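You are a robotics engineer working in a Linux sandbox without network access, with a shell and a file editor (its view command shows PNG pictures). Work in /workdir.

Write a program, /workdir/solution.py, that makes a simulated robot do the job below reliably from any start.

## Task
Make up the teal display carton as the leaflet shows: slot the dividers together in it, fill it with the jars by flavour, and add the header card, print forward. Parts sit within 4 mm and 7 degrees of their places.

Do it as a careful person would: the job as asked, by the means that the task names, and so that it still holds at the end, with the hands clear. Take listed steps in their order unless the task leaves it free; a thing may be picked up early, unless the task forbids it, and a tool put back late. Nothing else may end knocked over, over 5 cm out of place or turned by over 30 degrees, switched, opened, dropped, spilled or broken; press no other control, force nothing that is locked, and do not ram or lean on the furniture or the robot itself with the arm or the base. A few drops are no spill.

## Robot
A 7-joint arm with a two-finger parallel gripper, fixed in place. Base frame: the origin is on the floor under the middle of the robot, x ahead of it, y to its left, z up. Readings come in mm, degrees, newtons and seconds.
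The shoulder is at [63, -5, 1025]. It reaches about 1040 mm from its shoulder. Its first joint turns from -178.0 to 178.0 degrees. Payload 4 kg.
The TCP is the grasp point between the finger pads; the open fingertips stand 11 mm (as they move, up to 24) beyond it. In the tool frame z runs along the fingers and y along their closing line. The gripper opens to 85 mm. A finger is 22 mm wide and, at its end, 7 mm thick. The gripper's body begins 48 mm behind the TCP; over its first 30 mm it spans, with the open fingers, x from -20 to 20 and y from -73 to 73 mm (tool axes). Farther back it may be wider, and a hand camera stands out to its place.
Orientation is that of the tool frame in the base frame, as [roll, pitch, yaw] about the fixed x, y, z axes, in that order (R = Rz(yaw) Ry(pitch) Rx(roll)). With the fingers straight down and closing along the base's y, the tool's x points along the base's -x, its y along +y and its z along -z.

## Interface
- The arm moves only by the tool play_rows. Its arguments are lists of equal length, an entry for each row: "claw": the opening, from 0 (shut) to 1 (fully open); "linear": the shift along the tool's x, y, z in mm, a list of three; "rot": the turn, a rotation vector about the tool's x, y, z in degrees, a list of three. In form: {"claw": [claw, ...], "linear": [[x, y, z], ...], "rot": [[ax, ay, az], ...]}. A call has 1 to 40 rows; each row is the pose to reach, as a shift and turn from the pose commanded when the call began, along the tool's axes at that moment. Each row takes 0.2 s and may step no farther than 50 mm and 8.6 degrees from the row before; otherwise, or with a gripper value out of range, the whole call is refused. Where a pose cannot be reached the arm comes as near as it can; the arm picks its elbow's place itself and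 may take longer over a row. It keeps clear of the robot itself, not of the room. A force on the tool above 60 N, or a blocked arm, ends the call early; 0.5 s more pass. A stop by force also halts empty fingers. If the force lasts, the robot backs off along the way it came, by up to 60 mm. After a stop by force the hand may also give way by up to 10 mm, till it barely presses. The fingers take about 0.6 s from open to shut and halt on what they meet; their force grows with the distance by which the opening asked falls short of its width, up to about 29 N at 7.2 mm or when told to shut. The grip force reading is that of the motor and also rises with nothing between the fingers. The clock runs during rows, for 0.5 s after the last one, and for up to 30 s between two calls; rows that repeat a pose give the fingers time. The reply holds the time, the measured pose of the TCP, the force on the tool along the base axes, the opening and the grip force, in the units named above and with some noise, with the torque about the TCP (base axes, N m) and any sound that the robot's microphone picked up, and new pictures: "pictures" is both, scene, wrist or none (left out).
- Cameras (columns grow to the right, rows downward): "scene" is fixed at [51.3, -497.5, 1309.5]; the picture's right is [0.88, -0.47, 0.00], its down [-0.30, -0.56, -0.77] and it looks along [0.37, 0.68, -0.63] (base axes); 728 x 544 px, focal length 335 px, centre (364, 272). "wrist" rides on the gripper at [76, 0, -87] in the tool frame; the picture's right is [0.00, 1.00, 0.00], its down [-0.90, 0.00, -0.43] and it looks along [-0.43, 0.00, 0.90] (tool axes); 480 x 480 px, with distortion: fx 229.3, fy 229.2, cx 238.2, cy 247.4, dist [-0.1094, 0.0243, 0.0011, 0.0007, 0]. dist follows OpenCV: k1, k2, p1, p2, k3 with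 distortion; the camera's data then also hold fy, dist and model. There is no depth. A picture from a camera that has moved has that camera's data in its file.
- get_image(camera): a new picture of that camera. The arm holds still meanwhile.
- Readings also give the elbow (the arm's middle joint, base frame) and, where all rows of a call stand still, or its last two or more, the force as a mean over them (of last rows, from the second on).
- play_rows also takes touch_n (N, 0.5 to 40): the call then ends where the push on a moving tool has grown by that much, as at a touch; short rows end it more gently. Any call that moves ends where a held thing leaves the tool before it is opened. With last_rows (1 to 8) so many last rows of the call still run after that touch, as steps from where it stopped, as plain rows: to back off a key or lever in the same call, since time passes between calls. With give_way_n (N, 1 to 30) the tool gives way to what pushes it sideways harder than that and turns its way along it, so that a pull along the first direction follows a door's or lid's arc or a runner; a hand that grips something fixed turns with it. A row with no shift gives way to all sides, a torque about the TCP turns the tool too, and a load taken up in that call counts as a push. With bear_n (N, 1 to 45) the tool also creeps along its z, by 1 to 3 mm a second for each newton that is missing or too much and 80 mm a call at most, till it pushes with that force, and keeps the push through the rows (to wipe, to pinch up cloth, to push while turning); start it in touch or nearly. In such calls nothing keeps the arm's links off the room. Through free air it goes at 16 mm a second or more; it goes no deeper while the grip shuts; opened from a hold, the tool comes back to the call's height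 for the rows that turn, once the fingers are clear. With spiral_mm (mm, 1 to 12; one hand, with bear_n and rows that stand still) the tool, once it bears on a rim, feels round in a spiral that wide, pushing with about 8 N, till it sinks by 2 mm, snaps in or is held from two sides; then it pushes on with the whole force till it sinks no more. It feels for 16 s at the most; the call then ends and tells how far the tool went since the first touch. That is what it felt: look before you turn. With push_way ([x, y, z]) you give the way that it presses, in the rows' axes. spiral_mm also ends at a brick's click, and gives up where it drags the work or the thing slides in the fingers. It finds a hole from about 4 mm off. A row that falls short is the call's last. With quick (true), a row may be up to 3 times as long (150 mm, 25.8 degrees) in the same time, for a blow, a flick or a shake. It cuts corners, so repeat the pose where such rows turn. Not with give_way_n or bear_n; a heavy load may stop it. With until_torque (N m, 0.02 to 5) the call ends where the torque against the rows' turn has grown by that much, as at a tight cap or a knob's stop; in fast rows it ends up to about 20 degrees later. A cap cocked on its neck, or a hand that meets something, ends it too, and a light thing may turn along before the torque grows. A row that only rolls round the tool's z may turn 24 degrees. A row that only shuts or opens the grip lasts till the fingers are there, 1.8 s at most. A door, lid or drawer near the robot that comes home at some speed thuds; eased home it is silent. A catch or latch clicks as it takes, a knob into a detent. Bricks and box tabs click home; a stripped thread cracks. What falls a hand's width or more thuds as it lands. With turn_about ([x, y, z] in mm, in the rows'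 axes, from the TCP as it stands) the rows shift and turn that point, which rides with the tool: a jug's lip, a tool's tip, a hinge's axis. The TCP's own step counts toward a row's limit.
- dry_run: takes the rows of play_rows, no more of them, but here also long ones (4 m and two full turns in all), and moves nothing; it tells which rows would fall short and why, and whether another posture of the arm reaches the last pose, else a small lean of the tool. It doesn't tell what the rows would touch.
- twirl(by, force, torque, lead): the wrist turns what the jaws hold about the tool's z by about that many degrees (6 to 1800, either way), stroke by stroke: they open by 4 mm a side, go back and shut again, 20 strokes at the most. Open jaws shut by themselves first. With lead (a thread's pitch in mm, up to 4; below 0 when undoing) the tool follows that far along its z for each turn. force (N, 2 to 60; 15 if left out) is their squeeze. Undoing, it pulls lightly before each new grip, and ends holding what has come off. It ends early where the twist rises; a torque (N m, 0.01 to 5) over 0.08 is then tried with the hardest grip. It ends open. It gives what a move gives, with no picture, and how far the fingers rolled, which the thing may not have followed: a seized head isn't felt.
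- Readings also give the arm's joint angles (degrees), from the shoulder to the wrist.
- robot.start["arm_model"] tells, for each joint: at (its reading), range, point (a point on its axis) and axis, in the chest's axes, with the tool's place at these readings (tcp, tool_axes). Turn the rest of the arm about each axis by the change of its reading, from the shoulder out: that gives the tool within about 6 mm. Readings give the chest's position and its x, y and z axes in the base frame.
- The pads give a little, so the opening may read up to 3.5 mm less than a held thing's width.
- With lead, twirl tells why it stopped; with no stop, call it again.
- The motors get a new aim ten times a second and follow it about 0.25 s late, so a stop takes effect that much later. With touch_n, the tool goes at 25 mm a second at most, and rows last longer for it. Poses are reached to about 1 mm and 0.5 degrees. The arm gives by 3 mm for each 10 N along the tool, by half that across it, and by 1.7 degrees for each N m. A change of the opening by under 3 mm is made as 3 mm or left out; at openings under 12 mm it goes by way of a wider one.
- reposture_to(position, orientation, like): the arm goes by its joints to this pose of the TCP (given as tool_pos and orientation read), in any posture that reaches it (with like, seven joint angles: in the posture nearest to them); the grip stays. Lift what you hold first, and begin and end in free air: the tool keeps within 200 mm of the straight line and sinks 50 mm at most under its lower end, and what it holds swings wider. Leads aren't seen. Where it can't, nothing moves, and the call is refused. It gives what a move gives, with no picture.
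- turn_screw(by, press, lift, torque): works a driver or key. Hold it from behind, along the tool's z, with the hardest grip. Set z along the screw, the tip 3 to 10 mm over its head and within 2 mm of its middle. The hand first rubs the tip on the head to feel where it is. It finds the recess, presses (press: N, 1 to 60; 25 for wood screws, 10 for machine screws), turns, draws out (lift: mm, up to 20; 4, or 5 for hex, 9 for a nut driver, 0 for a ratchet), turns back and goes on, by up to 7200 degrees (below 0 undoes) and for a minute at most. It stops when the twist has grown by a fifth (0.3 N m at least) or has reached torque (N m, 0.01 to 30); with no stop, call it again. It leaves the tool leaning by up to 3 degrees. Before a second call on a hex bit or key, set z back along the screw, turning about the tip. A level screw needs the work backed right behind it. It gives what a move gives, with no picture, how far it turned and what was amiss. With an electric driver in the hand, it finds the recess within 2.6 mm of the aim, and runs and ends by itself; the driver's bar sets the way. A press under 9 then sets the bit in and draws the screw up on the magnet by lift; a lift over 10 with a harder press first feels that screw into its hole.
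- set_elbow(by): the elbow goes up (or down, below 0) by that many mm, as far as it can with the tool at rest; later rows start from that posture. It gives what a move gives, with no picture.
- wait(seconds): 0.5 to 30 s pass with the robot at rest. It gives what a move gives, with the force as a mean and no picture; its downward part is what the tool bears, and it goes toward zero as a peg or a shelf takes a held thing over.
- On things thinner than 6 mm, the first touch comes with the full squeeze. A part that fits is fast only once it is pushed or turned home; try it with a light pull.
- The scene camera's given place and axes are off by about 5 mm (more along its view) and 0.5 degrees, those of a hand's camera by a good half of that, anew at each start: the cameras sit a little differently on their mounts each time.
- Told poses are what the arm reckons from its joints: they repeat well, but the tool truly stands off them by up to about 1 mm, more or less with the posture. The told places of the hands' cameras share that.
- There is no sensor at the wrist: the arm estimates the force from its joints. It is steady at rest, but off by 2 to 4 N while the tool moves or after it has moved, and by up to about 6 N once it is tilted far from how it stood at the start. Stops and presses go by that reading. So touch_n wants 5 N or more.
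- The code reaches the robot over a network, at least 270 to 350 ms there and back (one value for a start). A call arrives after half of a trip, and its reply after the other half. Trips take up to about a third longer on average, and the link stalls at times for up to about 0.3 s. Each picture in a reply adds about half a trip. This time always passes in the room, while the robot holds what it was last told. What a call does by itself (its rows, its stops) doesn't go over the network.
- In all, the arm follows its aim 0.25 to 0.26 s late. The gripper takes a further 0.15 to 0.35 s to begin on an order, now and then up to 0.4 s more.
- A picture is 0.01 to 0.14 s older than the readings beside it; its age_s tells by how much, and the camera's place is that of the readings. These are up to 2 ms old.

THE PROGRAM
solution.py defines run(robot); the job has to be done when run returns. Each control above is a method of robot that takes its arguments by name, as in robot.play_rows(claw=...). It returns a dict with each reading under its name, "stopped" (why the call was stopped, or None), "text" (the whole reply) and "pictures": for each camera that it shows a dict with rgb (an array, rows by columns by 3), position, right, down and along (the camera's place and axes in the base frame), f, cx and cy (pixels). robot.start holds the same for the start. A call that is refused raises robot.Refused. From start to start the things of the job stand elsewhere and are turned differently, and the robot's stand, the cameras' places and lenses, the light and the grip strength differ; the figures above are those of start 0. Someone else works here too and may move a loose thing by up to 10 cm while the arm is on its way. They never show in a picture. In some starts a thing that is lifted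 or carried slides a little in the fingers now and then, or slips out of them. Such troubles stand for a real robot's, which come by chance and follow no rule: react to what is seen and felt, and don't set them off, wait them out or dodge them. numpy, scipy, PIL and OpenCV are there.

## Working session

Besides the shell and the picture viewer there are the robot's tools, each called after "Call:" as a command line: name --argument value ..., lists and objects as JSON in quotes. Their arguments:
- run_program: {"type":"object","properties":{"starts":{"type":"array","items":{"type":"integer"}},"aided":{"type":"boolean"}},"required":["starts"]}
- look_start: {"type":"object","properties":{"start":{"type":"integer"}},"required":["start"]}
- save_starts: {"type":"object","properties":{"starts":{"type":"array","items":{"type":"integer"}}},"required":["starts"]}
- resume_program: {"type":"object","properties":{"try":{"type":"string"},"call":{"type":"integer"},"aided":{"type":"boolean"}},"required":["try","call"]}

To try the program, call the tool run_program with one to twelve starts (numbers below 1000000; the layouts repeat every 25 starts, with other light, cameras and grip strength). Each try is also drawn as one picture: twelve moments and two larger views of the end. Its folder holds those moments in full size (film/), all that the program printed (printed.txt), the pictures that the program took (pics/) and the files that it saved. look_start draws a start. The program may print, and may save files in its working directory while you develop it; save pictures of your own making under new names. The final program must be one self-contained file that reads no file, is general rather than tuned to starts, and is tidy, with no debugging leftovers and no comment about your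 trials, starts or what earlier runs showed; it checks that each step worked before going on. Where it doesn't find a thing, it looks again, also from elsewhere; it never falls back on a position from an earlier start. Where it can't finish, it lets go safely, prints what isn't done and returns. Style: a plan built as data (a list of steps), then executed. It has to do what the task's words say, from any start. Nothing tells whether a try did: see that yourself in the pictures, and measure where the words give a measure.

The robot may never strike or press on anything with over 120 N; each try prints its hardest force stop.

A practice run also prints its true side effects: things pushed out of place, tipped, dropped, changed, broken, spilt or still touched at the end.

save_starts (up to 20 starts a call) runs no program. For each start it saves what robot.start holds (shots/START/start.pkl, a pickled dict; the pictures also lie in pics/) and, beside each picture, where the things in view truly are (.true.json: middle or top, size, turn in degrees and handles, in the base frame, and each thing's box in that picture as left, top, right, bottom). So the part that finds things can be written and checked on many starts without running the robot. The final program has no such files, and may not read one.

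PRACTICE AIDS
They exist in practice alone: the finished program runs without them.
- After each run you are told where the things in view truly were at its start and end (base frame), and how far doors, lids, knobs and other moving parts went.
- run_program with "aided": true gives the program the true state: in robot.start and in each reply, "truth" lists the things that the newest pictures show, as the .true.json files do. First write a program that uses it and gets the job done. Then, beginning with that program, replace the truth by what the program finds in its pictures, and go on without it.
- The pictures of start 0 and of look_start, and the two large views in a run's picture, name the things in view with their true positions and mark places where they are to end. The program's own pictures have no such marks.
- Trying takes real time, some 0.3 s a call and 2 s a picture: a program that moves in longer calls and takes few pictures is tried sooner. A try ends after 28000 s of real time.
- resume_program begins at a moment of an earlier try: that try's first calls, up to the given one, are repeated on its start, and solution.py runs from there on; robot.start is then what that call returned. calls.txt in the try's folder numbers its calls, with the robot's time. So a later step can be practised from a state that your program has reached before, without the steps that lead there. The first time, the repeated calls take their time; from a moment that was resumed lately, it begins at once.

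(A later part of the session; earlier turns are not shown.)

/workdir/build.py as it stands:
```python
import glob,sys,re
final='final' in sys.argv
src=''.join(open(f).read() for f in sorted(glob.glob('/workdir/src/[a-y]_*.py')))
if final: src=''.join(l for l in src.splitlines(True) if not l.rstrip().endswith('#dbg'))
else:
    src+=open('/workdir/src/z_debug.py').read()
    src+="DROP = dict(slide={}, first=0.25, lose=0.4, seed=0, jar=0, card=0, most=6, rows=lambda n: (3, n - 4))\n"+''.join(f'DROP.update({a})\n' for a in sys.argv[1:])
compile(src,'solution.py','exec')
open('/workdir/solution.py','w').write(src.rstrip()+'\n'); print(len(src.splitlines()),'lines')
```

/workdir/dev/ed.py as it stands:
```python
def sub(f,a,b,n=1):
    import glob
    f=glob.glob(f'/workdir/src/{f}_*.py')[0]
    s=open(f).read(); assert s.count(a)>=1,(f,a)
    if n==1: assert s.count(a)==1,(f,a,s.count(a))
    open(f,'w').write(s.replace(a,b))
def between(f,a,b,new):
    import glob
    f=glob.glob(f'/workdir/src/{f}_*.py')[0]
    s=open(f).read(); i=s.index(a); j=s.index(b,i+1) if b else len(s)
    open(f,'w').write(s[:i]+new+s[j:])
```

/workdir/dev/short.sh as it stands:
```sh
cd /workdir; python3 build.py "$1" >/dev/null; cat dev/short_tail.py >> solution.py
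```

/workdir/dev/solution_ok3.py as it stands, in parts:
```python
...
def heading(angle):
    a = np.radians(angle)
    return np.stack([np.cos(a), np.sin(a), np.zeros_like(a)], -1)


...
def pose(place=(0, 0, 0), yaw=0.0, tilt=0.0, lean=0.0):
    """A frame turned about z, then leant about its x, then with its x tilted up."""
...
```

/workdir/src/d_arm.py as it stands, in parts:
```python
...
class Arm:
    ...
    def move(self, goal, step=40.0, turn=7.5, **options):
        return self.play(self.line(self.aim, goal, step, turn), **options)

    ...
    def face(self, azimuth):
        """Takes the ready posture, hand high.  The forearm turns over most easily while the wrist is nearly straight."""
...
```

```bash
cd /workdir/dev && python3 - <<'E'
from ed import *
between('d','    def face(self, azimuth):',None,'''    def face(self, azimuth):
        """Takes a ready posture, with the hand high."""
        readies = [pose(self.shoulder + heading(azimuth + turn) * out + Z * up, azimuth + turn)
                   for turn, out, up in ((0, 400, 65), (0, 480, 65), (-12, 440, 120), (12, 500, 100))]
        if not any(map(self.reposture, readies)):
            self.move(readies[0])

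''')
E
cd .. && sh dev/short.sh "once={0:1,1:1},rows=lambda n:(1,6)"; cat dev/short_tail.py; for d in runs/061_*; do grep -c reposture $d/calls.txt; done | tr '\n' ' '
```

```text
PLAN[:] = PLAN[:4]
_said = []
def print(*a):
    dbg('PRINT', *a)
    t = a[0].replace('Could not slot in the ', '')[:90]
    if t not in _said[-1:]: builtins.print(t)
    _said.append(t)
5 2 2 2 13 2 2 2 3 2 3 2 
```

Call:
run_program --starts '[781,783,788,790,791,792]' --aided true

```text
start 781: the program ran to its end; ended at 945 s after 177 calls; force stops 0; side effects: none; picture: runs/070_start781/film.png
truly, at the start (base frame, mm): display carton middle [607.0, -184.0, 767.0], turned 56.0 degrees; brown divider strip middle [700.0, 26.0, 771.0], turned -107.0 degrees; white divider strip middle [779.0, 3.0, 771.0], turned -107.0 degrees; brown divider strip middle [740.0, 14.0, 771.0], turned -107.0 degrees; white divider strip middle [818.0, -9.0, 771.0], turned -107.0 degrees; header card middle [856.0, -20.0, 821.0], turned -107.0 degrees; orange trial jar middle [707.0, 184.0, 782.0], turned 41.0 degrees; orange trial jar middle [466.0, -27.0, 782.0], turned -58.0 degrees; orange trial jar middle [422.0, -274.0, 782.0], turned 173.0 degrees; lemon trial jar middle [514.0, 38.0, 782.0], turned -142.0 degrees; lemon trial jar middle [295.0, -220.0, 782.0], turned 66.0 degrees; lemon trial jar middle [504.0, -349.0, 782.0], turned -147.0 degrees; guava trial jar middle [592.0, 104.0, 782.0], turned 103.0 degrees; guava trial jar middle [437.0, -119.0, 782.0], turned -57.0 degrees; guava trial jar middle [336.0, -153.0, 782.0], turned -35.0 degrees
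truly, at the end (base frame, mm): display carton middle [608.0, -185.0, 767.0], turned 58.0 degrees; brown divider strip middle [588.0, -171.0, 769.0], turned -122.0 degrees; white divider strip middle [781.0, 3.0, 771.0], turned -106.0 degrees; brown divider strip middle [635.0, -203.0, 769.0], turned -122.0 degrees; white divider strip middle [820.0, -8.0, 771.0], turned -107.0 degrees; header card middle [856.0, -19.0, 821.0], turned -107.0 degrees; orange trial jar middle [707.0, 184.0, 782.0], turned 41.0 degrees; orange trial jar middle [466.0, -27.0, 782.0], turned -58.0 degrees; orange trial jar middle [422.0, -274.0, 782.0], turned 173.0 degrees; lemon trial jar middle [514.0, 38.0, 782.0], turned -142.0 degrees; lemon trial jar middle [295.0, -220.0, 782.0], turned 66.0 degrees; lemon trial jar middle [504.0, -349.0, 782.0], turned -147.0 degrees; guava trial jar middle [592.0, 104.0, 782.0], turned 103.0 degrees; guava trial jar middle [437.0, -119.0, 782.0], turned -57.0 degrees; guava trial jar middle [336.0, -153.0, 782.0], turned -35.0 degrees; drink mix display leaflet middle [859.0, -259.0, 873.0], turned -138.0 degrees
back brown divider: the brown card has slipped out of the fingers
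back brown divider: the fallen brown card had to be shoved free
front brown divider: the brown card has slipped out of the fingers
The display is made up.

start 783: the program ran to its end; ended at 828 s after 159 calls; force stops 0; side effects: none; picture: runs/070_start783/film.png
truly, at the start (base frame, mm): display carton middle [446.0, 536.0, 767.0], turned -33.0 degrees; brown divider strip middle [204.0, 643.0, 771.0], turned -56.0 degrees; white divider strip middle [272.0, 688.0, 771.0], turned -56.0 degrees; brown divider strip middle [238.0, 665.0, 771.0], turned -56.0 degrees; white divider strip middle [306.0, 711.0, 771.0], turned -56.0 degrees; header card middle [339.0, 732.0, 821.0], turned -56.0 degrees; orange trial jar middle [69.0, 676.0, 782.0], turned -24.0 degrees; orange trial jar middle [290.0, 380.0, 782.0], turned 30.0 degrees; orange trial jar middle [565.0, 356.0, 782.0], turned 45.0 degrees; lemon trial jar middle [222.0, 432.0, 782.0], turned 43.0 degrees; lemon trial jar middle [483.0, 311.0, 782.0], turned 13.0 degrees; lemon trial jar middle [621.0, 444.0, 782.0], turned -5.0 degrees; guava trial jar middle [162.0, 562.0, 782.0], turned 25.0 degrees; guava trial jar middle [385.0, 291.0, 782.0], turned 51.0 degrees; guava trial jar middle [440.0, 210.0, 782.0], turned 157.0 degrees; slotted block middle [274.0, 690.0, 751.0], turned -56.0 degrees
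truly, at the end (base frame, mm): display carton middle [448.0, 540.0, 767.0], turned -32.0 degrees; brown divider strip middle [462.0, 560.0, 769.0], turned 148.0 degrees; white divider strip middle [273.0, 689.0, 771.0], turned -57.0 degrees; brown divider strip middle [431.0, 512.0, 769.0], turned 147.0 degrees; white divider strip middle [308.0, 712.0, 771.0], turned -57.0 degrees; header card middle [339.0, 732.0, 821.0], turned -57.0 degrees; orange trial jar middle [69.0, 676.0, 782.0], turned -24.0 degrees; orange trial jar middle [290.0, 380.0, 782.0], turned 30.0 degrees; orange trial jar middle [565.0, 356.0, 782.0], turned 45.0 degrees; lemon trial jar middle [222.0, 432.0, 782.0], turned 43.0 degrees; lemon trial jar middle [483.0, 311.0, 782.0], turned 13.0 degrees; lemon trial jar middle [621.0, 444.0, 782.0], turned -5.0 degrees; guava trial jar middle [162.0, 562.0, 782.0], turned 25.0 degrees; guava trial jar middle [385.0, 291.0, 782.0], turned 51.0 degrees; guava trial jar middle [440.0, 210.0, 782.0], turned 157.0 degrees; drink mix display leaflet middle [618.0, 718.0, 873.0], turned -49.0 degrees
back brown divider: the brown card has slipped out of the fingers
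back brown divider: the brown card did not go in
front brown divider: the brown card has slipped out of the fingers
The display is made up.

start 788: the program ran to its end; ended at 808 s after 158 calls; force stops 0; side effects: none; picture: runs/070_start788/film.png
truly, at the start (base frame, mm): display carton middle [673.0, -154.0, 767.0], turned -135.0 degrees; brown divider strip middle [757.0, 122.0, 771.0], turned -159.0 degrees; white divider strip middle [787.0, 46.0, 771.0], turned -159.0 degrees; brown divider strip middle [772.0, 84.0, 771.0], turned -159.0 degrees; white divider strip middle [802.0, 8.0, 771.0], turned -159.0 degrees; header card middle [816.0, -29.0, 821.0], turned -159.0 degrees; orange trial jar middle [748.0, 240.0, 782.0], turned -135.0 degrees; orange trial jar middle [531.0, -25.0, 782.0], turned -56.0 degrees; orange trial jar middle [488.0, -273.0, 782.0], turned 171.0 degrees; lemon trial jar middle [574.0, 41.0, 782.0], turned 24.0 degrees; lemon trial jar middle [409.0, -195.0, 782.0], turned -77.0 degrees; lemon trial jar middle [596.0, -301.0, 782.0], turned -5.0 degrees; guava trial jar middle [626.0, 151.0, 782.0], turned -126.0 degrees; guava trial jar middle [460.0, -134.0, 782.0], turned -43.0 degrees; guava trial jar middle [353.0, -121.0, 782.0], turned -64.0 degrees; drink mix display leaflet middle [812.0, -360.0, 873.0], turned -143.0 degrees
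truly, at the end (base frame, mm): display carton middle [665.0, -161.0, 767.0], turned -135.0 degrees; brown divider strip middle [683.0, -178.0, 769.0], turned -135.0 degrees; white divider strip middle [787.0, 46.0, 771.0], turned -159.0 degrees; brown divider strip middle [642.0, -138.0, 769.0], turned -135.0 degrees; white divider strip middle [802.0, 8.0, 771.0], turned -159.0 degrees; header card middle [815.0, -26.0, 821.0], turned -159.0 degrees; orange trial jar middle [748.0, 240.0, 782.0], turned -135.0 degrees; orange trial jar middle [531.0, -25.0, 782.0], turned -56.0 degrees; orange trial jar middle [488.0, -273.0, 782.0], turned 171.0 degrees; lemon trial jar middle [574.0, 41.0, 782.0], turned 24.0 degrees; lemon trial jar middle [409.0, -195.0, 782.0], turned -77.0 degrees; lemon trial jar middle [596.0, -301.0, 782.0], turned -5.0 degrees; guava trial jar middle [625.0, 151.0, 782.0], turned -126.0 degrees; guava trial jar middle [460.0, -134.0, 782.0], turned -43.0 degrees; guava trial jar middle [353.0, -121.0, 782.0], turned -64.0 degrees; drink mix display leaflet middle [812.0, -360.0, 873.0], turned -143.0 degrees
back brown divider: the brown card has slipped out of the fingers
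back brown divider: the fingers met something on their way to the brown card
front brown divider: the brown card has slipped out of the fingers
The display is made up.

start 790: the program ran to its end; ended at 1103 s after 204 calls; force stops 0; side effects: none; picture: runs/070_start790/film.png
truly, at the start (base frame, mm): display carton middle [563.0, -170.0, 767.0], turned -124.0 degrees; brown divider strip middle [665.0, 82.0, 771.0], turned -130.0 degrees; white divider strip middle [728.0, 29.0, 771.0], turned -130.0 degrees; brown divider strip middle [696.0, 56.0, 771.0], turned -130.0 degrees; white divider strip middle [759.0, 3.0, 771.0], turned -130.0 degrees; header card middle [789.0, -22.0, 821.0], turned -130.0 degrees; orange trial jar middle [674.0, 201.0, 782.0], turned 178.0 degrees; orange trial jar middle [465.0, -16.0, 782.0], turned -53.0 degrees; orange trial jar middle [424.0, -263.0, 782.0], turned -54.0 degrees; lemon trial jar middle [492.0, 67.0, 782.0], turned -34.0 degrees; lemon trial jar middle [337.0, -179.0, 782.0], turned -163.0 degrees; lemon trial jar middle [514.0, -347.0, 782.0], turned 53.0 degrees; guava trial jar middle [590.0, 132.0, 782.0], turned 179.0 degrees; guava trial jar middle [384.0, -46.0, 782.0], turned -135.0 degrees; guava trial jar middle [301.0, -97.0, 782.0], turned -116.0 degrees; slotted block middle [730.0, 28.0, 751.0], turned -130.0 degrees
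truly, at the end (base frame, mm): display carton middle [564.0, -177.0, 767.0], turned -123.0 degrees; brown divider strip middle [585.0, -190.0, 769.0], turned 57.0 degrees; white divider strip middle [729.0, 30.0, 771.0], turned -130.0 degrees; brown divider strip middle [536.0, -160.0, 769.0], turned -123.0 degrees; white divider strip middle [760.0, 3.0, 771.0], turned -130.0 degrees; header card middle [788.0, -20.0, 821.0], turned -130.0 degrees; orange trial jar middle [674.0, 201.0, 782.0], turned 178.0 degrees; orange trial jar middle [465.0, -16.0, 782.0], turned -53.0 degrees; orange trial jar middle [424.0, -263.0, 782.0], turned -54.0 degrees; lemon trial jar middle [492.0, 67.0, 782.0], turned -34.0 degrees; lemon trial jar middle [337.0, -179.0, 782.0], turned -163.0 degrees; lemon trial jar middle [514.0, -347.0, 782.0], turned 53.0 degrees; guava trial jar middle [590.0, 132.0, 782.0], turned 179.0 degrees; guava trial jar middle [384.0, -46.0, 782.0], turned -135.0 degrees; guava trial jar middle [301.0, -97.0, 782.0], turned -116.0 degrees; drink mix display leaflet middle [801.0, -296.0, 873.0], turned -130.0 degrees
back brown divider: the brown card has slipped out of the fingers
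back brown divider: the fallen brown card had to be shoved free
back brown divider: the brown card has slipped out of the fingers
front brown divider: the brown card has slipped out of the fingers
The display is made up.

start 791: the program ran to its end; ended at 848 s after 146 calls; force stops 0; side effects: none; picture: runs/070_start791/film.png
truly, at the start (base frame, mm): display carton middle [617.0, -200.0, 767.0], turned -135.0 degrees; brown divider strip middle [752.0, 107.0, 771.0], turned -167.0 degrees; white divider strip middle [770.0, 27.0, 771.0], turned -167.0 degrees; brown divider strip middle [761.0, 67.0, 771.0], turned -167.0 degrees; white divider strip middle [779.0, -13.0, 771.0], turned -167.0 degrees; header card middle [787.0, -51.0, 821.0], turned -167.0 degrees; orange trial jar middle [647.0, 170.0, 782.0], turned -93.0 degrees; orange trial jar middle [497.0, -57.0, 782.0], turned -49.0 degrees; orange trial jar middle [463.0, -341.0, 782.0], turned 15.0 degrees; lemon trial jar middle [571.0, -13.0, 782.0], turned -33.0 degrees; lemon trial jar middle [424.0, -262.0, 782.0], turned -71.0 degrees; lemon trial jar middle [579.0, -449.0, 782.0], turned 161.0 degrees; guava trial jar middle [576.0, 94.0, 782.0], turned -50.0 degrees; guava trial jar middle [398.0, -118.0, 782.0], turned -40.0 degrees; guava trial jar middle [345.0, -212.0, 782.0], turned 19.0 degrees
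truly, at the end (base frame, mm): display carton middle [621.0, -198.0, 767.0], turned -134.0 degrees; brown divider strip middle [639.0, -215.0, 769.0], turned -134.0 degrees; white divider strip middle [770.0, 27.0, 771.0], turned -167.0 degrees; brown divider strip middle [597.0, -176.0, 769.0], turned -134.0 degrees; white divider strip middle [779.0, -13.0, 771.0], turned -167.0 degrees; header card middle [788.0, -49.0, 821.0], turned -167.0 degrees; orange trial jar middle [647.0, 170.0, 782.0], turned -93.0 degrees; orange trial jar middle [497.0, -57.0, 782.0], turned -49.0 degrees; orange trial jar middle [463.0, -341.0, 782.0], turned 15.0 degrees; lemon trial jar middle [571.0, -13.0, 782.0], turned -33.0 degrees; lemon trial jar middle [424.0, -262.0, 782.0], turned -71.0 degrees; lemon trial jar middle [579.0, -449.0, 782.0], turned 161.0 degrees; guava trial jar middle [576.0, 94.0, 782.0], turned -50.0 degrees; guava trial jar middle [398.0, -118.0, 782.0], turned -40.0 degrees; guava trial jar middle [345.0, -212.0, 782.0], turned 19.0 degrees; drink mix display leaflet middle [844.0, -327.0, 873.0], turned -142.0 degrees
back brown divider: the brown card has slipped out of the fingers
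back brown divider: the fallen brown card is not in sight
front brown divider: the brown card has slipped out of the fingers
The display is made up.

start 792: the program ran to its end; ended at 848 s after 165 calls; force stops 0; side effects: none; picture: runs/070_start792/film.png
truly, at the start (base frame, mm): display carton middle [596.0, -23.0, 767.0], turned -124.0 degrees; brown divider strip middle [712.0, 197.0, 771.0], turned -144.0 degrees; white divider strip middle [760.0, 130.0, 771.0], turned -144.0 degrees; brown divider strip middle [736.0, 164.0, 771.0], turned -144.0 degrees; white divider strip middle [784.0, 97.0, 771.0], turned -144.0 degrees; header card middle [807.0, 65.0, 821.0], turned -144.0 degrees; orange trial jar middle [701.0, 339.0, 782.0], turned 130.0 degrees; orange trial jar middle [488.0, 97.0, 782.0], turned -46.0 degrees; orange trial jar middle [467.0, -132.0, 782.0], turned -44.0 degrees; lemon trial jar middle [520.0, 175.0, 782.0], turned 163.0 degrees; lemon trial jar middle [417.0, -78.0, 782.0], turned -65.0 degrees; lemon trial jar middle [488.0, -227.0, 782.0], turned -78.0 degrees; guava trial jar middle [616.0, 205.0, 782.0], turned -54.0 degrees; guava trial jar middle [430.0, 43.0, 782.0], turned -61.0 degrees; guava trial jar middle [314.0, -52.0, 782.0], turned 153.0 degrees; drink mix display leaflet middle [739.0, -227.0, 873.0], turned -134.0 degrees
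truly, at the end (base frame, mm): display carton middle [590.0, -32.0, 767.0], turned -125.0 degrees; brown divider strip middle [610.0, -45.0, 769.0], turned -125.0 degrees; white divider strip middle [761.0, 129.0, 771.0], turned -144.0 degrees; brown divider strip middle [563.0, -13.0, 769.0], turned -125.0 degrees; white divider strip middle [785.0, 96.0, 771.0], turned -144.0 degrees; header card middle [807.0, 65.0, 821.0], turned -144.0 degrees; orange trial jar middle [701.0, 339.0, 782.0], turned 130.0 degrees; orange trial jar middle [488.0, 97.0, 782.0], turned -46.0 degrees; orange trial jar middle [467.0, -132.0, 782.0], turned -44.0 degrees; lemon trial jar middle [520.0, 175.0, 782.0], turned 163.0 degrees; lemon trial jar middle [417.0, -78.0, 782.0], turned -65.0 degrees; lemon trial jar middle [488.0, -227.0, 782.0], turned -78.0 degrees; guava trial jar middle [616.0, 205.0, 782.0], turned -54.0 degrees; guava trial jar middle [430.0, 43.0, 782.0], turned -61.0 degrees; guava trial jar middle [314.0, -52.0, 782.0], turned 153.0 degrees; drink mix display leaflet middle [739.0, -227.0, 873.0], turned -134.0 degrees
back brown divider: the brown card has slipped out of the fingers
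front brown divider: the brown card has slipped out of the fingers
front brown divider: the brown card did not go in
The display is made up.
```

```bash
cd /workdir && python3 build.py final && cp -r src src_v13 && cp solution.py dev/solution_ok4.py && grep -n -i "dbg\|Recorder\|pickle\|open(\|truth\|DROP" solution.py | head; python3 -m pyflakes solution.py 2>&1 | head; awk 'length>135' solution.py | wc -l; sed -n 1,30p solution.py
```

```text
2288 lines
2285:    undone = list(itertools.dropwhile(packer.do, PLAN))
python3.13: No module named pyflakes
3
"""Makes up the drink mix display: dividers, jars by flavour, header card.

Lengths are in mm and angles in degrees.  A pose is a 4 x 4 matrix.  The frame of
a thing has its origin in the middle of its foot, x to its right, y to its back.
"""
import itertools
from contextlib import suppress
from copy import copy
from dataclasses import dataclass, field, replace
from functools import cache

import cv2
import numpy as np
from scipy.ndimage import gaussian_filter1d, maximum_filter
from scipy.optimize import least_squares, linear_sum_assignment
from scipy.spatial.transform import Rotation


# ----------------------------------------------------------------- geometry

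X, Y, Z = np.eye(3)


def wrap(angle):
    return (angle + 180.0) % 360.0 - 180.0


def unit(v):
    return v / np.maximum(np.linalg.norm(v, axis=-1, keepdims=True), 1e-9)
```

Call:
run_program --starts '[801,802,803,804,805,806,807,808,809,810,811,812]'

```text
start 801: the program ran to its end; ended at 854 s after 196 calls; force stops 0; side effects: none; picture: runs/071_start801/film.png
truly, at the start (base frame, mm): display carton middle [620.0, -198.0, 767.0], turned -144.0 degrees; brown divider strip middle [749.0, 72.0, 771.0], turned -166.0 degrees; white divider strip middle [768.0, -7.0, 771.0], turned -166.0 degrees; brown divider strip middle [759.0, 33.0, 771.0], turned -166.0 degrees; white divider strip middle [778.0, -47.0, 771.0], turned -166.0 degrees; header card middle [788.0, -85.0, 821.0], turned -166.0 degrees; orange trial jar middle [716.0, 178.0, 782.0], turned -51.0 degrees; orange trial jar middle [476.0, -43.0, 782.0], turned -47.0 degrees; orange trial jar middle [486.0, -304.0, 782.0], turned -25.0 degrees; lemon trial jar middle [520.0, 44.0, 782.0], turned 25.0 degrees; lemon trial jar middle [371.0, -237.0, 782.0], turned -71.0 degrees; lemon trial jar middle [576.0, -389.0, 782.0], turned -28.0 degrees; guava trial jar middle [577.0, 92.0, 782.0], turned -43.0 degrees; guava trial jar middle [397.0, -148.0, 782.0], turned -55.0 degrees; guava trial jar middle [301.0, -180.0, 782.0], turned 164.0 degrees
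truly, at the end (base frame, mm): display carton middle [618.0, -198.0, 767.0], turned -146.0 degrees; brown divider strip middle [632.0, -218.0, 769.0], turned -146.0 degrees; white divider strip middle [640.0, -179.0, 769.0], turned 124.0 degrees; brown divider strip middle [600.0, -171.0, 769.0], turned -146.0 degrees; white divider strip middle [593.0, -211.0, 769.0], turned 124.0 degrees; header card middle [666.0, -269.0, 819.0], turned -146.0 degrees; orange trial jar middle [694.0, -210.0, 786.0], turned -89.0 degrees; orange trial jar middle [632.0, -116.0, 786.0], turned 5.0 degrees; orange trial jar middle [662.0, -162.0, 786.0], turned 17.0 degrees; lemon trial jar middle [616.0, -196.0, 786.0], turned 55.0 degrees; lemon trial jar middle [583.0, -148.0, 786.0], turned -112.0 degrees; lemon trial jar middle [648.0, -242.0, 786.0], turned 9.0 degrees; guava trial jar middle [601.0, -274.0, 786.0], turned -77.0 degrees; guava trial jar middle [570.0, -226.0, 786.0], turned -113.0 degrees; guava trial jar middle [537.0, -179.0, 786.0], turned 103.0 degrees; drink mix display leaflet middle [786.0, -400.0, 873.0], turned -139.0 degrees
The display is made up.

start 802: the program ran to its end; ended at 863 s after 194 calls; force stops 0; side effects: none; picture: runs/071_start802/film.png
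truly, at the start (base frame, mm): display carton middle [565.0, -240.0, 767.0], turned -131.0 degrees; brown divider strip middle [745.0, -4.0, 771.0], turned -158.0 degrees; white divider strip middle [775.0, -80.0, 771.0], turned -158.0 degrees; brown divider strip middle [760.0, -42.0, 771.0], turned -158.0 degrees; white divider strip middle [790.0, -119.0, 771.0], turned -158.0 degrees; header card middle [805.0, -155.0, 821.0], turned -158.0 degrees; orange trial jar middle [711.0, 93.0, 782.0], turned -47.0 degrees; orange trial jar middle [461.0, -86.0, 782.0], turned -54.0 degrees; orange trial jar middle [366.0, -365.0, 782.0], turned 70.0 degrees; lemon trial jar middle [529.0, -32.0, 782.0], turned -37.0 degrees; lemon trial jar middle [364.0, -248.0, 782.0], turned 112.0 degrees; lemon trial jar middle [497.0, -418.0, 782.0], turned 70.0 degrees; guava trial jar middle [581.0, 48.0, 782.0], turned -119.0 degrees; guava trial jar middle [334.0, -160.0, 782.0], turned 84.0 degrees; guava trial jar middle [271.0, -225.0, 782.0], turned 115.0 degrees
truly, at the end (base frame, mm): display carton middle [563.0, -236.0, 767.0], turned -132.0 degrees; brown divider strip middle [582.0, -252.0, 769.0], turned -132.0 degrees; white divider strip middle [580.0, -212.0, 769.0], turned 138.0 degrees; brown divider strip middle [540.0, -214.0, 769.0], turned -132.0 degrees; white divider strip middle [542.0, -253.0, 769.0], turned 138.0 degrees; header card middle [627.0, -294.0, 819.0], turned -132.0 degrees; orange trial jar middle [641.0, -228.0, 786.0], turned -76.0 degrees; orange trial jar middle [556.0, -151.0, 786.0], turned -145.0 degrees; orange trial jar middle [598.0, -190.0, 786.0], turned 61.0 degrees; lemon trial jar middle [561.0, -232.0, 786.0],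 turned -73.0 degrees; lemon trial jar middle [518.0, -194.0, 786.0], turned 85.0 degrees; lemon trial jar middle [604.0, -270.0, 786.0], turned 120.0 degrees; guava trial jar middle [566.0, -313.0, 786.0], turned -138.0 degrees; guava trial jar middle [521.0, -275.0, 786.0], turned 27.0 degrees; guava trial jar middle [480.0, -237.0, 786.0], turned 78.0 degrees; slotted block middle [775.0, -78.0, 751.0], turned -158.0 degrees
The display is made up.

start 803: the program ran to its end; ended at 974 s after 223 calls; force stops 0; side effects: none; picture: runs/071_start803/film.png
truly, at the start (base frame, mm): display carton middle [673.0, -199.0, 767.0], turned -93.0 degrees; brown divider strip middle [583.0, 28.0, 771.0], turned -89.0 degrees; white divider strip middle [665.0, 29.0, 771.0], turned -89.0 degrees; brown divider strip middle [624.0, 28.0, 771.0], turned -89.0 degrees; white divider strip middle [706.0, 29.0, 771.0], turned -89.0 degrees; header card middle [745.0, 29.0, 821.0], turned -89.0 degrees; orange trial jar middle [637.0, 195.0, 782.0], turned 75.0 degrees; orange trial jar middle [507.0, -191.0, 782.0], turned -83.0 degrees; orange trial jar middle [670.0, -366.0, 782.0], turned 82.0 degrees; lemon trial jar middle [516.0, -113.0, 782.0], turned 24.0 degrees; lemon trial jar middle [583.0, -348.0, 782.0], turned -112.0 degrees; lemon trial jar middle [812.0, -363.0, 782.0], turned 58.0 degrees; guava trial jar middle [501.0, -12.0, 782.0], turned 5.0 degrees; guava trial jar middle [498.0, -282.0, 782.0], turned 74.0 degrees; guava trial jar middle [506.0, -365.0, 782.0], turned 79.0 degrees; slotted block middle [668.0, 29.0, 751.0], turned -89.0 degrees
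truly, at the end (base frame, mm): display carton middle [670.0, -196.0, 767.0], turned -100.0 degrees; brown divider strip middle [695.0, -200.0, 769.0], turned 80.0 degrees; white divider strip middle [671.0, -167.0, 769.0], turned 170.0 degrees; brown divider strip middle [638.0, -190.0, 769.0], turned 80.0 degrees; white divider strip middle [661.0, -223.0, 769.0], turned 170.0 degrees; header card middle [755.0, -212.0, 819.0], turned -100.0 degrees; orange trial jar middle [679.0, -139.0, 786.0], turned 40.0 degrees; orange trial jar middle [620.0, -129.0, 786.0], turned -42.0 degrees; orange trial jar middle [734.0, -149.0, 786.0], turned 94.0 degrees; lemon trial jar middle [669.0, -195.0, 786.0], turned 33.0 degrees; lemon trial jar middle [724.0, -206.0, 786.0], turned -145.0 degrees; lemon trial jar middle [609.0, -184.0, 786.0], turned 122.0 degrees; guava trial jar middle [599.0, -242.0, 786.0], turned -10.0 degrees; guava trial jar middle [657.0, -251.0, 786.0], turned 118.0 degrees; guava trial jar middle [713.0, -264.0, 786.0], turned 56.0 degrees; slotted block middle [667.0, 27.0, 751.0], turned -93.0 degrees
Could not slot in the front brown divider: the brown card did not go in
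The display is made up.

start 804: the program ran to its end; ended at 848 s after 190 calls; force stops 0; side effects: none; picture: runs/071_start804/film.png
truly, at the start (base frame, mm): display carton middle [613.0, -155.0, 767.0], turned 137.0 degrees; brown divider strip middle [732.0, 22.0, 771.0], turned -129.0 degrees; white divider strip middle [796.0, -29.0, 771.0], turned -129.0 degrees; brown divider strip middle [764.0, -4.0, 771.0], turned -129.0 degrees; white divider strip middle [828.0, -55.0, 771.0], turned -129.0 degrees; header card middle [858.0, -79.0, 821.0], turned -129.0 degrees; orange trial jar middle [680.0, 127.0, 782.0], turned 172.0 degrees; orange trial jar middle [502.0, -64.0, 782.0], turned 118.0 degrees; orange trial jar middle [438.0, -302.0, 782.0], turned -36.0 degrees; lemon trial jar middle [534.0, 27.0, 782.0], turned -34.0 degrees; lemon trial jar middle [399.0, -230.0, 782.0], turned 135.0 degrees; lemon trial jar middle [540.0, -383.0, 782.0], turned 117.0 degrees; guava trial jar middle [608.0, 86.0, 782.0], turned -52.0 degrees; guava trial jar middle [398.0, -102.0, 782.0], turned 3.0 degrees; guava trial jar middle [342.0, -177.0, 782.0], turned -93.0 degrees
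truly, at the end (base frame, mm): display carton middle [607.0, -157.0, 767.0], turned 136.0 degrees; brown divider strip middle [590.0, -174.0, 769.0], turned 136.0 degrees; white divider strip middle [630.0, -173.0, 769.0], turned -134.0 degrees; brown divider strip middle [630.0, -133.0, 769.0], turned 136.0 degrees; white divider strip middle [589.0, -134.0, 769.0], turned -134.0 degrees; header card middle [547.0, -218.0, 819.0], turned 136.0 degrees; orange trial jar middle [611.0, -234.0, 786.0], turned 141.0 degrees; orange trial jar middle [690.0, -153.0, 786.0], turned -173.0 degrees; orange trial jar middle [651.0, -193.0, 786.0], turned -27.0 degrees; lemon trial jar middle [609.0, -156.0, 786.0], turned -83.0 degrees; lemon trial jar middle [649.0, -114.0, 786.0], turned 147.0 degrees; lemon trial jar middle [571.0, -196.0, 786.0], turned 135.0 degrees; guava trial jar middle [529.0, -156.0, 786.0], turned -113.0 degrees; guava trial jar middle [569.0, -116.0, 786.0], turned -145.0 degrees; guava trial jar middle [607.0, -75.0, 786.0], turned 128.0 degrees; drink mix display leaflet middle [787.0, -403.0, 873.0], turned -130.0 degrees
The display is made up.

start 805: the program ran to its end; ended at 906 s after 209 calls; force stops 0; side effects: none; picture: runs/071_start805/film.png
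truly, at the start (base frame, mm): display carton middle [623.0, 327.0, 767.0], turned -44.0 degrees; brown divider strip middle [413.0, 461.0, 771.0], turned -39.0 degrees; white divider strip middle [465.0, 524.0, 771.0], turned -39.0 degrees; brown divider strip middle [439.0, 492.0, 771.0], turned -39.0 degrees; white divider strip middle [491.0, 556.0, 771.0], turned -39.0 degrees; header card middle [516.0, 586.0, 821.0], turned -39.0 degrees; orange trial jar middle [329.0, 604.0, 782.0], turned -29.0 degrees; orange trial jar middle [491.0, 220.0, 782.0], turned 22.0 degrees; orange trial jar middle [774.0, 232.0, 782.0], turned -145.0 degrees; lemon trial jar middle [425.0, 284.0, 782.0], turned 51.0 degrees; lemon trial jar middle [652.0, 159.0, 782.0], turned 45.0 degrees; lemon trial jar middle [840.0, 285.0, 782.0], turned 47.0 degrees; guava trial jar middle [344.0, 338.0, 782.0], turned 149.0 degrees; guava trial jar middle [562.0, 180.0, 782.0], turned 33.0 degrees; guava trial jar middle [626.0, 71.0, 782.0], turned -140.0 degrees
truly, at the end (base frame, mm): display carton middle [619.0, 325.0, 767.0], turned -46.0 degrees; brown divider strip middle [637.0, 343.0, 769.0], turned 134.0 degrees; white divider strip middle [596.0, 343.0, 769.0], turned -136.0 degrees; brown divider strip middle [596.0, 302.0, 769.0], turned 134.0 degrees; white divider strip middle [636.0, 302.0, 769.0], turned -136.0 degrees; header card middle [682.0, 384.0, 819.0], turned -46.0 degrees; orange trial jar middle [618.0, 403.0, 786.0], turned -62.0 degrees; orange trial jar middle [577.0, 364.0, 786.0], turned 63.0 degrees; orange trial jar middle [535.0, 323.0, 786.0], turned -98.0 degrees; lemon trial jar middle [618.0, 324.0, 786.0], turned 154.0 degrees; lemon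 trial jar middle [659.0, 362.0, 786.0], turned 36.0 degrees; lemon trial jar middle [575.0, 282.0, 786.0], turned 117.0 degrees; guava trial jar middle [615.0, 242.0, 786.0], turned -121.0 degrees; guava trial jar middle [657.0, 283.0, 786.0], turned 93.0 degrees; guava trial jar middle [697.0, 321.0, 786.0], turned -158.0 degrees; slotted block middle [438.0, 497.0, 751.0], turned -59.0 degrees
The display is made up.

start 806: the program ran to its end; ended at 1014 s after 242 calls; force stops 0; side effects: none; picture: runs/071_start806/film.png
truly, at the start (base frame, mm): display carton middle [607.0, -184.0, 767.0], turned 56.0 degrees; brown divider strip middle [700.0, 26.0, 771.0], turned -107.0 degrees; white divider strip middle [779.0, 3.0, 771.0], turned -107.0 degrees; brown divider strip middle [740.0, 14.0, 771.0], turned -107.0 degrees; white divider strip middle [818.0, -9.0, 771.0], turned -107.0 degrees; header card middle [856.0, -20.0, 821.0], turned -107.0 degrees; orange trial jar middle [707.0, 184.0, 782.0], turned 41.0 degrees; orange trial jar middle [466.0, -27.0, 782.0], turned -58.0 degrees; orange trial jar middle [422.0, -274.0, 782.0], turned 173.0 degrees; lemon trial jar middle [514.0, 38.0, 782.0], turned -142.0 degrees; lemon trial jar middle [295.0, -220.0, 782.0], turned 66.0 degrees; lemon trial jar middle [504.0, -349.0, 782.0], turned -147.0 degrees; guava trial jar middle [592.0, 104.0, 782.0], turned 103.0 degrees; guava trial jar middle [437.0, -119.0, 782.0], turned -57.0 degrees; guava trial jar middle [336.0, -153.0, 782.0], turned -35.0 degrees
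truly, at the end (base frame, mm): display carton middle [598.0, -184.0, 767.0], turned 55.0 degrees; brown divider strip middle [577.0, -171.0, 769.0], turned -125.0 degrees; white divider strip middle [584.0, -211.0, 769.0], turned 145.0 degrees; brown divider strip middle [624.0, -204.0, 769.0], turned -125.0 degrees; white divider strip middle [618.0, -164.0, 769.0], turned 145.0 degrees; header card middle [527.0, -135.0, 819.0], turned 55.0 degrees; orange trial jar middle [521.0, -202.0, 786.0], turned -30.0 degrees; orange trial jar middle [616.0, -267.0, 786.0], turned -146.0 degrees; orange trial jar middle [568.0, -234.0, 786.0], turned 133.0 degrees; lemon trial jar middle [599.0, -187.0, 786.0], turned 177.0 degrees; lemon trial jar middle [647.0, -219.0, 786.0], turned -154.0 degrees; lemon trial jar middle [554.0, -154.0, 786.0], turned -90.0 degrees; guava trial jar middle [587.0, -106.0, 786.0], turned 129.0 degrees; guava trial jar middle [635.0, -140.0, 786.0], turned -93.0 degrees; guava trial jar middle [680.0, -172.0, 786.0], turned -86.0 degrees; drink mix display leaflet middle [859.0, -259.0, 873.0], turned -138.0 degrees
Could not slot in the back brown divider: the brown card did not go in
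Could not put the guava jar in the back row: the guava jar is not where it was
Could not put the orange jar in the middle row: the orange jar did not go in
Could not put the guava jar in the middle row: the guava jar has slipped out of the fingers
The display is made up.

start 807: the program ran to its end; ended at 1080 s after 243 calls; force stops 0; side effects: none; picture: runs/071_start807/film.png
truly, at the start (base frame, mm): display carton middle [716.0, -69.0, 767.0], turned 179.0 degrees; brown divider strip middle [618.0, 153.0, 771.0], turned -91.0 degrees; white divider strip middle [700.0, 152.0, 771.0], turned -91.0 degrees; brown divider strip middle [659.0, 152.0, 771.0], turned -91.0 degrees; white divider strip middle [741.0, 151.0, 771.0], turned -91.0 degrees; header card middle [781.0, 150.0, 821.0], turned -91.0 degrees; orange trial jar middle [592.0, 331.0, 782.0], turned 126.0 degrees; orange trial jar middle [505.0, -43.0, 782.0], turned 93.0 degrees; orange trial jar middle [630.0, -210.0, 782.0], turned 15.0 degrees; lemon trial jar middle [507.0, 45.0, 782.0], turned -23.0 degrees; lemon trial jar middle [527.0, -240.0, 782.0], turned 102.0 degrees; lemon trial jar middle [760.0, -222.0, 782.0], turned 10.0 degrees; guava trial jar middle [549.0, 161.0, 782.0], turned 13.0 degrees; guava trial jar middle [452.0, -116.0, 782.0], turned 105.0 degrees; guava trial jar middle [444.0, -208.0, 782.0], turned 176.0 degrees; wing nut middle [560.0, 470.0, 749.0], turned -70.0 degrees
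truly, at the end (base frame, mm): display carton middle [715.0, -67.0, 767.0], turned -179.0 degrees; brown divider strip middle [716.0, -92.0, 769.0], turned -179.0 degrees; white divider strip middle [744.0, -63.0, 769.0], turned 91.0 degrees; brown divider strip middle [715.0, -35.0, 769.0], turned -179.0 degrees; white divider strip middle [687.0, -64.0, 769.0], turned 91.0 degrees; header card middle [716.0, -154.0, 819.0], turned -179.0 degrees; orange trial jar middle [773.0, -60.0, 786.0], turned 45.0 degrees; orange trial jar middle [772.0, -5.0, 786.0], turned -153.0 degrees; orange trial jar middle [773.0, -119.0, 786.0], turned 28.0 degrees; lemon trial jar middle [713.0, -5.0, 786.0], turned -127.0 degrees; lemon trial jar middle [717.0, -120.0, 786.0], turned 148.0 degrees; lemon trial jar middle [716.0, -62.0, 786.0], turned -14.0 degrees; guava trial jar middle [660.0, -121.0, 786.0], turned 17.0 degrees; guava trial jar middle [657.0, -7.0, 786.0], turned 142.0 degrees; guava trial jar middle [658.0, -64.0, 786.0], turned 102.0 degrees; slotted block middle [693.0, 150.0, 751.0], turned -102.0 degrees
Could not put the lemon jar in the back row: the lemon jar has slipped out of the fingers
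Could not put the orange jar in the front row: the orange jar has slipped out of the fingers
Could not add the header card, print forward: the header card did not go in
The display is made up.

start 808: the program ran to its end; ended at 979 s after 225 calls; force stops 0; side effects: none; picture: runs/071_start808/film.png
truly, at the start (base frame, mm): display carton middle [446.0, 536.0, 767.0], turned -33.0 degrees; brown divider strip middle [204.0, 643.0, 771.0], turned -56.0 degrees; white divider strip middle [272.0, 688.0, 771.0], turned -56.0 degrees; brown divider strip middle [238.0, 665.0, 771.0], turned -56.0 degrees; white divider strip middle [306.0, 711.0, 771.0], turned -56.0 degrees; header card middle [339.0, 732.0, 821.0], turned -56.0 degrees; orange trial jar middle [69.0, 676.0, 782.0], turned -24.0 degrees; orange trial jar middle [290.0, 380.0, 782.0], turned 30.0 degrees; orange trial jar middle [565.0, 356.0, 782.0], turned 45.0 degrees; lemon trial jar middle [222.0, 432.0, 782.0], turned 43.0 degrees; lemon trial jar middle [483.0, 311.0, 782.0], turned 13.0 degrees; lemon trial jar middle [621.0, 444.0, 782.0], turned -5.0 degrees; guava trial jar middle [162.0, 562.0, 782.0], turned 25.0 degrees; guava trial jar middle [385.0, 291.0, 782.0], turned 51.0 degrees; guava trial jar middle [440.0, 210.0, 782.0], turned 157.0 degrees
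truly, at the end (base frame, mm): display carton middle [443.0, 535.0, 767.0], turned -33.0 degrees; brown divider strip middle [456.0, 556.0, 769.0], turned 147.0 degrees; white divider strip middle [416.0, 547.0, 769.0], turned -123.0 degrees; brown divider strip middle [425.0, 508.0, 769.0], turned 147.0 degrees; white divider strip middle [464.0, 516.0, 769.0], turned -123.0 degrees; header card middle [491.0, 607.0, 819.0], turned -33.0 degrees; orange trial jar middle [424.0, 612.0, 786.0], turned -58.0 degrees; orange trial jar middle [359.0, 514.0, 786.0], turned -24.0 degrees; orange trial jar middle [392.0, 563.0, 786.0], turned 62.0 degrees; lemon trial jar middle [408.0, 484.0, 786.0], turned 124.0 degrees; lemon trial jar middle [441.0, 534.0, 786.0], turned 56.0 degrees; lemon trial jar middle [473.0, 581.0, 786.0], turned -41.0 degrees; guava trial jar middle [518.0, 550.0, 786.0], turned -51.0 degrees; guava trial jar middle [488.0, 501.0, 786.0], turned 155.0 degrees; guava trial jar middle [457.0, 451.0, 786.0], turned -70.0 degrees; drink mix display leaflet middle [618.0, 718.0, 873.0], turned -49.0 degrees
Could not slot in the front brown divider: the brown card did not go in
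Could not put the guava jar in the middle row: the guava jar is not where it was
The display is made up.

start 809: the program ran to its end; ended at 877 s after 206 calls; force stops 0; side effects: none; picture: runs/071_start809/film.png
truly, at the start (base frame, mm): display carton middle [614.0, -152.0, 767.0], turned -138.0 degrees; brown divider strip middle [692.0, 67.0, 771.0], turned -119.0 degrees; white divider strip middle [764.0, 28.0, 771.0], turned -119.0 degrees; brown divider strip middle [728.0, 47.0, 771.0], turned -119.0 degrees; white divider strip middle [800.0, 8.0, 771.0], turned -119.0 degrees; header card middle [834.0, -11.0, 821.0], turned -119.0 degrees; orange trial jar middle [692.0, 183.0, 782.0], turned -4.0 degrees; orange trial jar middle [454.0, -30.0, 782.0], turned 35.0 degrees; orange trial jar middle [493.0, -309.0, 782.0], turned 42.0 degrees; lemon trial jar middle [551.0, -5.0, 782.0], turned -29.0 degrees; lemon trial jar middle [391.0, -238.0, 782.0], turned 145.0 degrees; lemon trial jar middle [661.0, -325.0, 782.0], turned -137.0 degrees; guava trial jar middle [586.0, 70.0, 782.0], turned -36.0 degrees; guava trial jar middle [370.0, -123.0, 782.0], turned 20.0 degrees; guava trial jar middle [314.0, -196.0, 782.0], turned 155.0 degrees; slotted block middle [767.0, 26.0, 751.0], turned -119.0 degrees
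truly, at the end (base frame, mm): display carton middle [609.0, -147.0, 767.0], turned -138.0 degrees; brown divider strip middle [625.0, -166.0, 769.0], turned -138.0 degrees; white divider strip middle [627.0, -126.0, 769.0], turned 132.0 degrees; brown divider strip middle [587.0, -124.0, 769.0], turned -138.0 degrees; white divider strip middle [585.0, -164.0, 769.0], turned 132.0 degrees; header card middle [666.0, -211.0, 819.0], turned -138.0 degrees; orange trial jar middle [685.0, -148.0, 786.0], turned -27.0 degrees; orange trial jar middle [610.0, -64.0, 786.0], turned 94.0 degrees; orange trial jar middle [648.0, -106.0, 786.0], turned 81.0 degrees; lemon trial jar middle [606.0, -145.0, 786.0], turned 8.0 degrees; lemon trial jar middle [568.0, -101.0, 786.0], turned -118.0 degrees; lemon trial jar middle [645.0, -187.0, 786.0], turned -102.0 degrees; guava trial jar middle [602.0, -225.0, 786.0], turned -22.0 degrees; guava trial jar middle [563.0, -183.0, 786.0], turned -42.0 degrees; guava trial jar middle [525.0, -140.0, 786.0], turned 101.0 degrees; drink mix display leaflet middle [863.0, -335.0, 873.0], turned -135.0 degrees
Could not slot in the back brown divider: the brown card has slipped out of the fingers
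Could not put the orange jar in the back row: the orange jar is not where it was
The display is made up.

start 810: the program ran to its end; ended at 924 s after 209 calls; force stops 0; side effects: none; picture: runs/071_start810/film.png
truly, at the start (base frame, mm): display carton middle [604.0, -209.0, 767.0], turned 142.0 degrees; brown divider strip middle [764.0, 81.0, 771.0], turned -160.0 degrees; white divider strip middle [791.0, 3.0, 771.0], turned -160.0 degrees; brown divider strip middle [777.0, 42.0, 771.0], turned -160.0 degrees; white divider strip middle [805.0, -35.0, 771.0], turned -160.0 degrees; header card middle [818.0, -72.0, 821.0], turned -160.0 degrees; orange trial jar middle [619.0, 161.0, 782.0], turned -122.0 degrees; orange trial jar middle [483.0, -50.0, 782.0], turned 53.0 degrees; orange trial jar middle [475.0, -348.0, 782.0], turned 113.0 degrees; lemon trial jar middle [517.0, 14.0, 782.0], turned -42.0 degrees; lemon trial jar middle [403.0, -242.0, 782.0], turned 179.0 degrees; lemon trial jar middle [579.0, -393.0, 782.0], turned 137.0 degrees; guava trial jar middle [575.0, 84.0, 782.0], turned -36.0 degrees; guava trial jar middle [409.0, -114.0, 782.0], turned -52.0 degrees; guava trial jar middle [323.0, -130.0, 782.0], turned 139.0 degrees
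truly, at the end (base frame, mm): display carton middle [597.0, -207.0, 767.0], turned 142.0 degrees; brown divider strip middle [582.0, -226.0, 769.0], turned 142.0 degrees; white divider strip middle [622.0, -221.0, 769.0], turned -128.0 degrees; brown divider strip middle [617.0, -181.0, 769.0], turned 142.0 degrees; white divider strip middle [577.0, -185.0, 769.0], turned -128.0 degrees; header card middle [543.0, -274.0, 819.0], turned 142.0 degrees; orange trial jar middle [642.0, -238.0, 786.0], turned -128.0 degrees; orange trial jar middle [678.0, -195.0, 786.0], turned 18.0 degrees; orange trial jar middle [609.0, -283.0, 786.0], turned 123.0 degrees; lemon trial jar middle [599.0, -203.0, 786.0], turned -175.0 degrees; lemon trial jar middle [634.0, -157.0, 786.0], turned 66.0 degrees; lemon trial jar middle [564.0, -247.0, 786.0], turned 154.0 degrees; guava trial jar middle [519.0, -211.0, 786.0], turned -116.0 degrees; guava trial jar middle [555.0, -169.0, 786.0], turned -45.0 degrees; guava trial jar middle [590.0, -124.0, 786.0], turned 176.0 degrees; drink mix display leaflet middle [875.0, -309.0, 873.0], turned -130.0 degrees
Could not set the header aside to make room for the hand: the header card did not go in
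The display is made up.

start 811: the program ran to its end; ended at 838 s after 189 calls; force stops 0; side effects: none; picture: runs/071_start811/film.png
truly, at the start (base frame, mm): display carton middle [609.0, -184.0, 767.0], turned -138.0 degrees; brown divider strip middle [734.0, 3.0, 771.0], turned -144.0 degrees; white divider strip middle [782.0, -64.0, 771.0], turned -144.0 degrees; brown divider strip middle [758.0, -30.0, 771.0], turned -144.0 degrees; white divider strip middle [806.0, -97.0, 771.0], turned -144.0 degrees; header card middle [829.0, -129.0, 821.0], turned -144.0 degrees; orange trial jar middle [759.0, 116.0, 782.0], turned -62.0 degrees; orange trial jar middle [488.0, -42.0, 782.0], turned -50.0 degrees; orange trial jar middle [456.0, -329.0, 782.0], turned -43.0 degrees; lemon trial jar middle [526.0, 37.0, 782.0], turned -32.0 degrees; lemon trial jar middle [394.0, -281.0, 782.0], turned -67.0 degrees; lemon trial jar middle [535.0, -393.0, 782.0], turned 2.0 degrees; guava trial jar middle [637.0, 43.0, 782.0], turned -22.0 degrees; guava trial jar middle [350.0, -96.0, 782.0], turned -156.0 degrees; guava trial jar middle [306.0, -231.0, 782.0], turned 169.0 degrees
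truly, at the end (base frame, mm): display carton middle [605.0, -180.0, 767.0], turned -137.0 degrees; brown divider strip middle [622.0, -199.0, 769.0], turned -137.0 degrees; white divider strip middle [623.0, -158.0, 769.0], turned 133.0 degrees; brown divider strip middle [582.0, -157.0, 769.0], turned -137.0 degrees; white divider strip middle [581.0, -198.0, 769.0], turned 134.0 degrees; header card middle [662.0, -243.0, 819.0], turned -137.0 degrees; orange trial jar middle [683.0, -182.0, 786.0], turned -89.0 degrees; orange trial jar middle [604.0, -97.0, 786.0], turned -109.0 degrees; orange trial jar middle [644.0, -139.0, 786.0], turned -50.0 degrees; lemon trial jar middle [602.0, -178.0, 786.0], turned 7.0 degrees; lemon trial jar middle [563.0, -136.0, 786.0], turned 31.0 degrees; lemon trial jar middle [641.0, -220.0, 786.0], turned 47.0 degrees; guava trial jar middle [600.0, -258.0, 786.0], turned -16.0 degrees; guava trial jar middle [521.0, -175.0, 786.0], turned 132.0 degrees; guava trial jar middle [559.0, -217.0, 786.0], turned 127.0 degrees; drink mix display leaflet middle [857.0, -337.0, 873.0], turned -141.0 degrees
The display is made up.

start 812: the program ran to its end; ended at 843 s after 195 calls; force stops 0; side effects: none; picture: runs/071_start812/film.png
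truly, at the start (base frame, mm): display carton middle [607.0, -102.0, 767.0], turned -47.0 degrees; brown divider strip middle [715.0, 89.0, 771.0], turned -109.0 degrees; white divider strip middle [793.0, 63.0, 771.0], turned -109.0 degrees; brown divider strip middle [754.0, 76.0, 771.0], turned -109.0 degrees; white divider strip middle [832.0, 49.0, 771.0], turned -109.0 degrees; header card middle [869.0, 37.0, 821.0], turned -109.0 degrees; orange trial jar middle [695.0, 257.0, 782.0], turned 149.0 degrees; orange trial jar middle [498.0, 6.0, 782.0], turned -50.0 degrees; orange trial jar middle [507.0, -217.0, 782.0], turned 179.0 degrees; lemon trial jar middle [549.0, 65.0, 782.0], turned -52.0 degrees; lemon trial jar middle [416.0, -163.0, 782.0], turned -60.0 degrees; lemon trial jar middle [565.0, -387.0, 782.0], turned 155.0 degrees; guava trial jar middle [592.0, 133.0, 782.0], turned -62.0 degrees; guava trial jar middle [438.0, -58.0, 782.0], turned -83.0 degrees; guava trial jar middle [355.0, -108.0, 782.0], turned 76.0 degrees
truly, at the end (base frame, mm): display carton middle [596.0, -97.0, 767.0], turned -48.0 degrees; brown divider strip middle [614.0, -80.0, 769.0], turned 132.0 degrees; white divider strip middle [575.0, -78.0, 769.0], turned -138.0 degrees; brown divider strip middle [572.0, -119.0, 769.0], turned 132.0 degrees; white divider strip middle [613.0, -121.0, 769.0], turned -138.0 degrees; header card middle [661.0, -40.0, 819.0], turned -48.0 degrees; orange trial jar middle [598.0, -20.0, 786.0], turned 126.0 degrees; orange trial jar middle [512.0, -96.0, 786.0], turned -76.0 degrees; orange trial jar middle [556.0, -57.0, 786.0], turned -93.0 degrees; lemon trial jar middle [594.0, -99.0, 786.0], turned -106.0 degrees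; lemon trial jar middle [552.0, -138.0, 786.0], turned 26.0 degrees; lemon trial jar middle [636.0, -61.0, 786.0], turned -176.0 degrees; guava trial jar middle [673.0, -104.0, 786.0], turned -82.0 degrees; guava trial jar middle [632.0, -143.0, 786.0], turned -6.0 degrees; guava trial jar middle [590.0, -180.0, 786.0], turned 3.0 degrees; drink mix display leaflet middle [849.0, -254.0, 873.0], turned -137.0 degrees
The display is made up.
```

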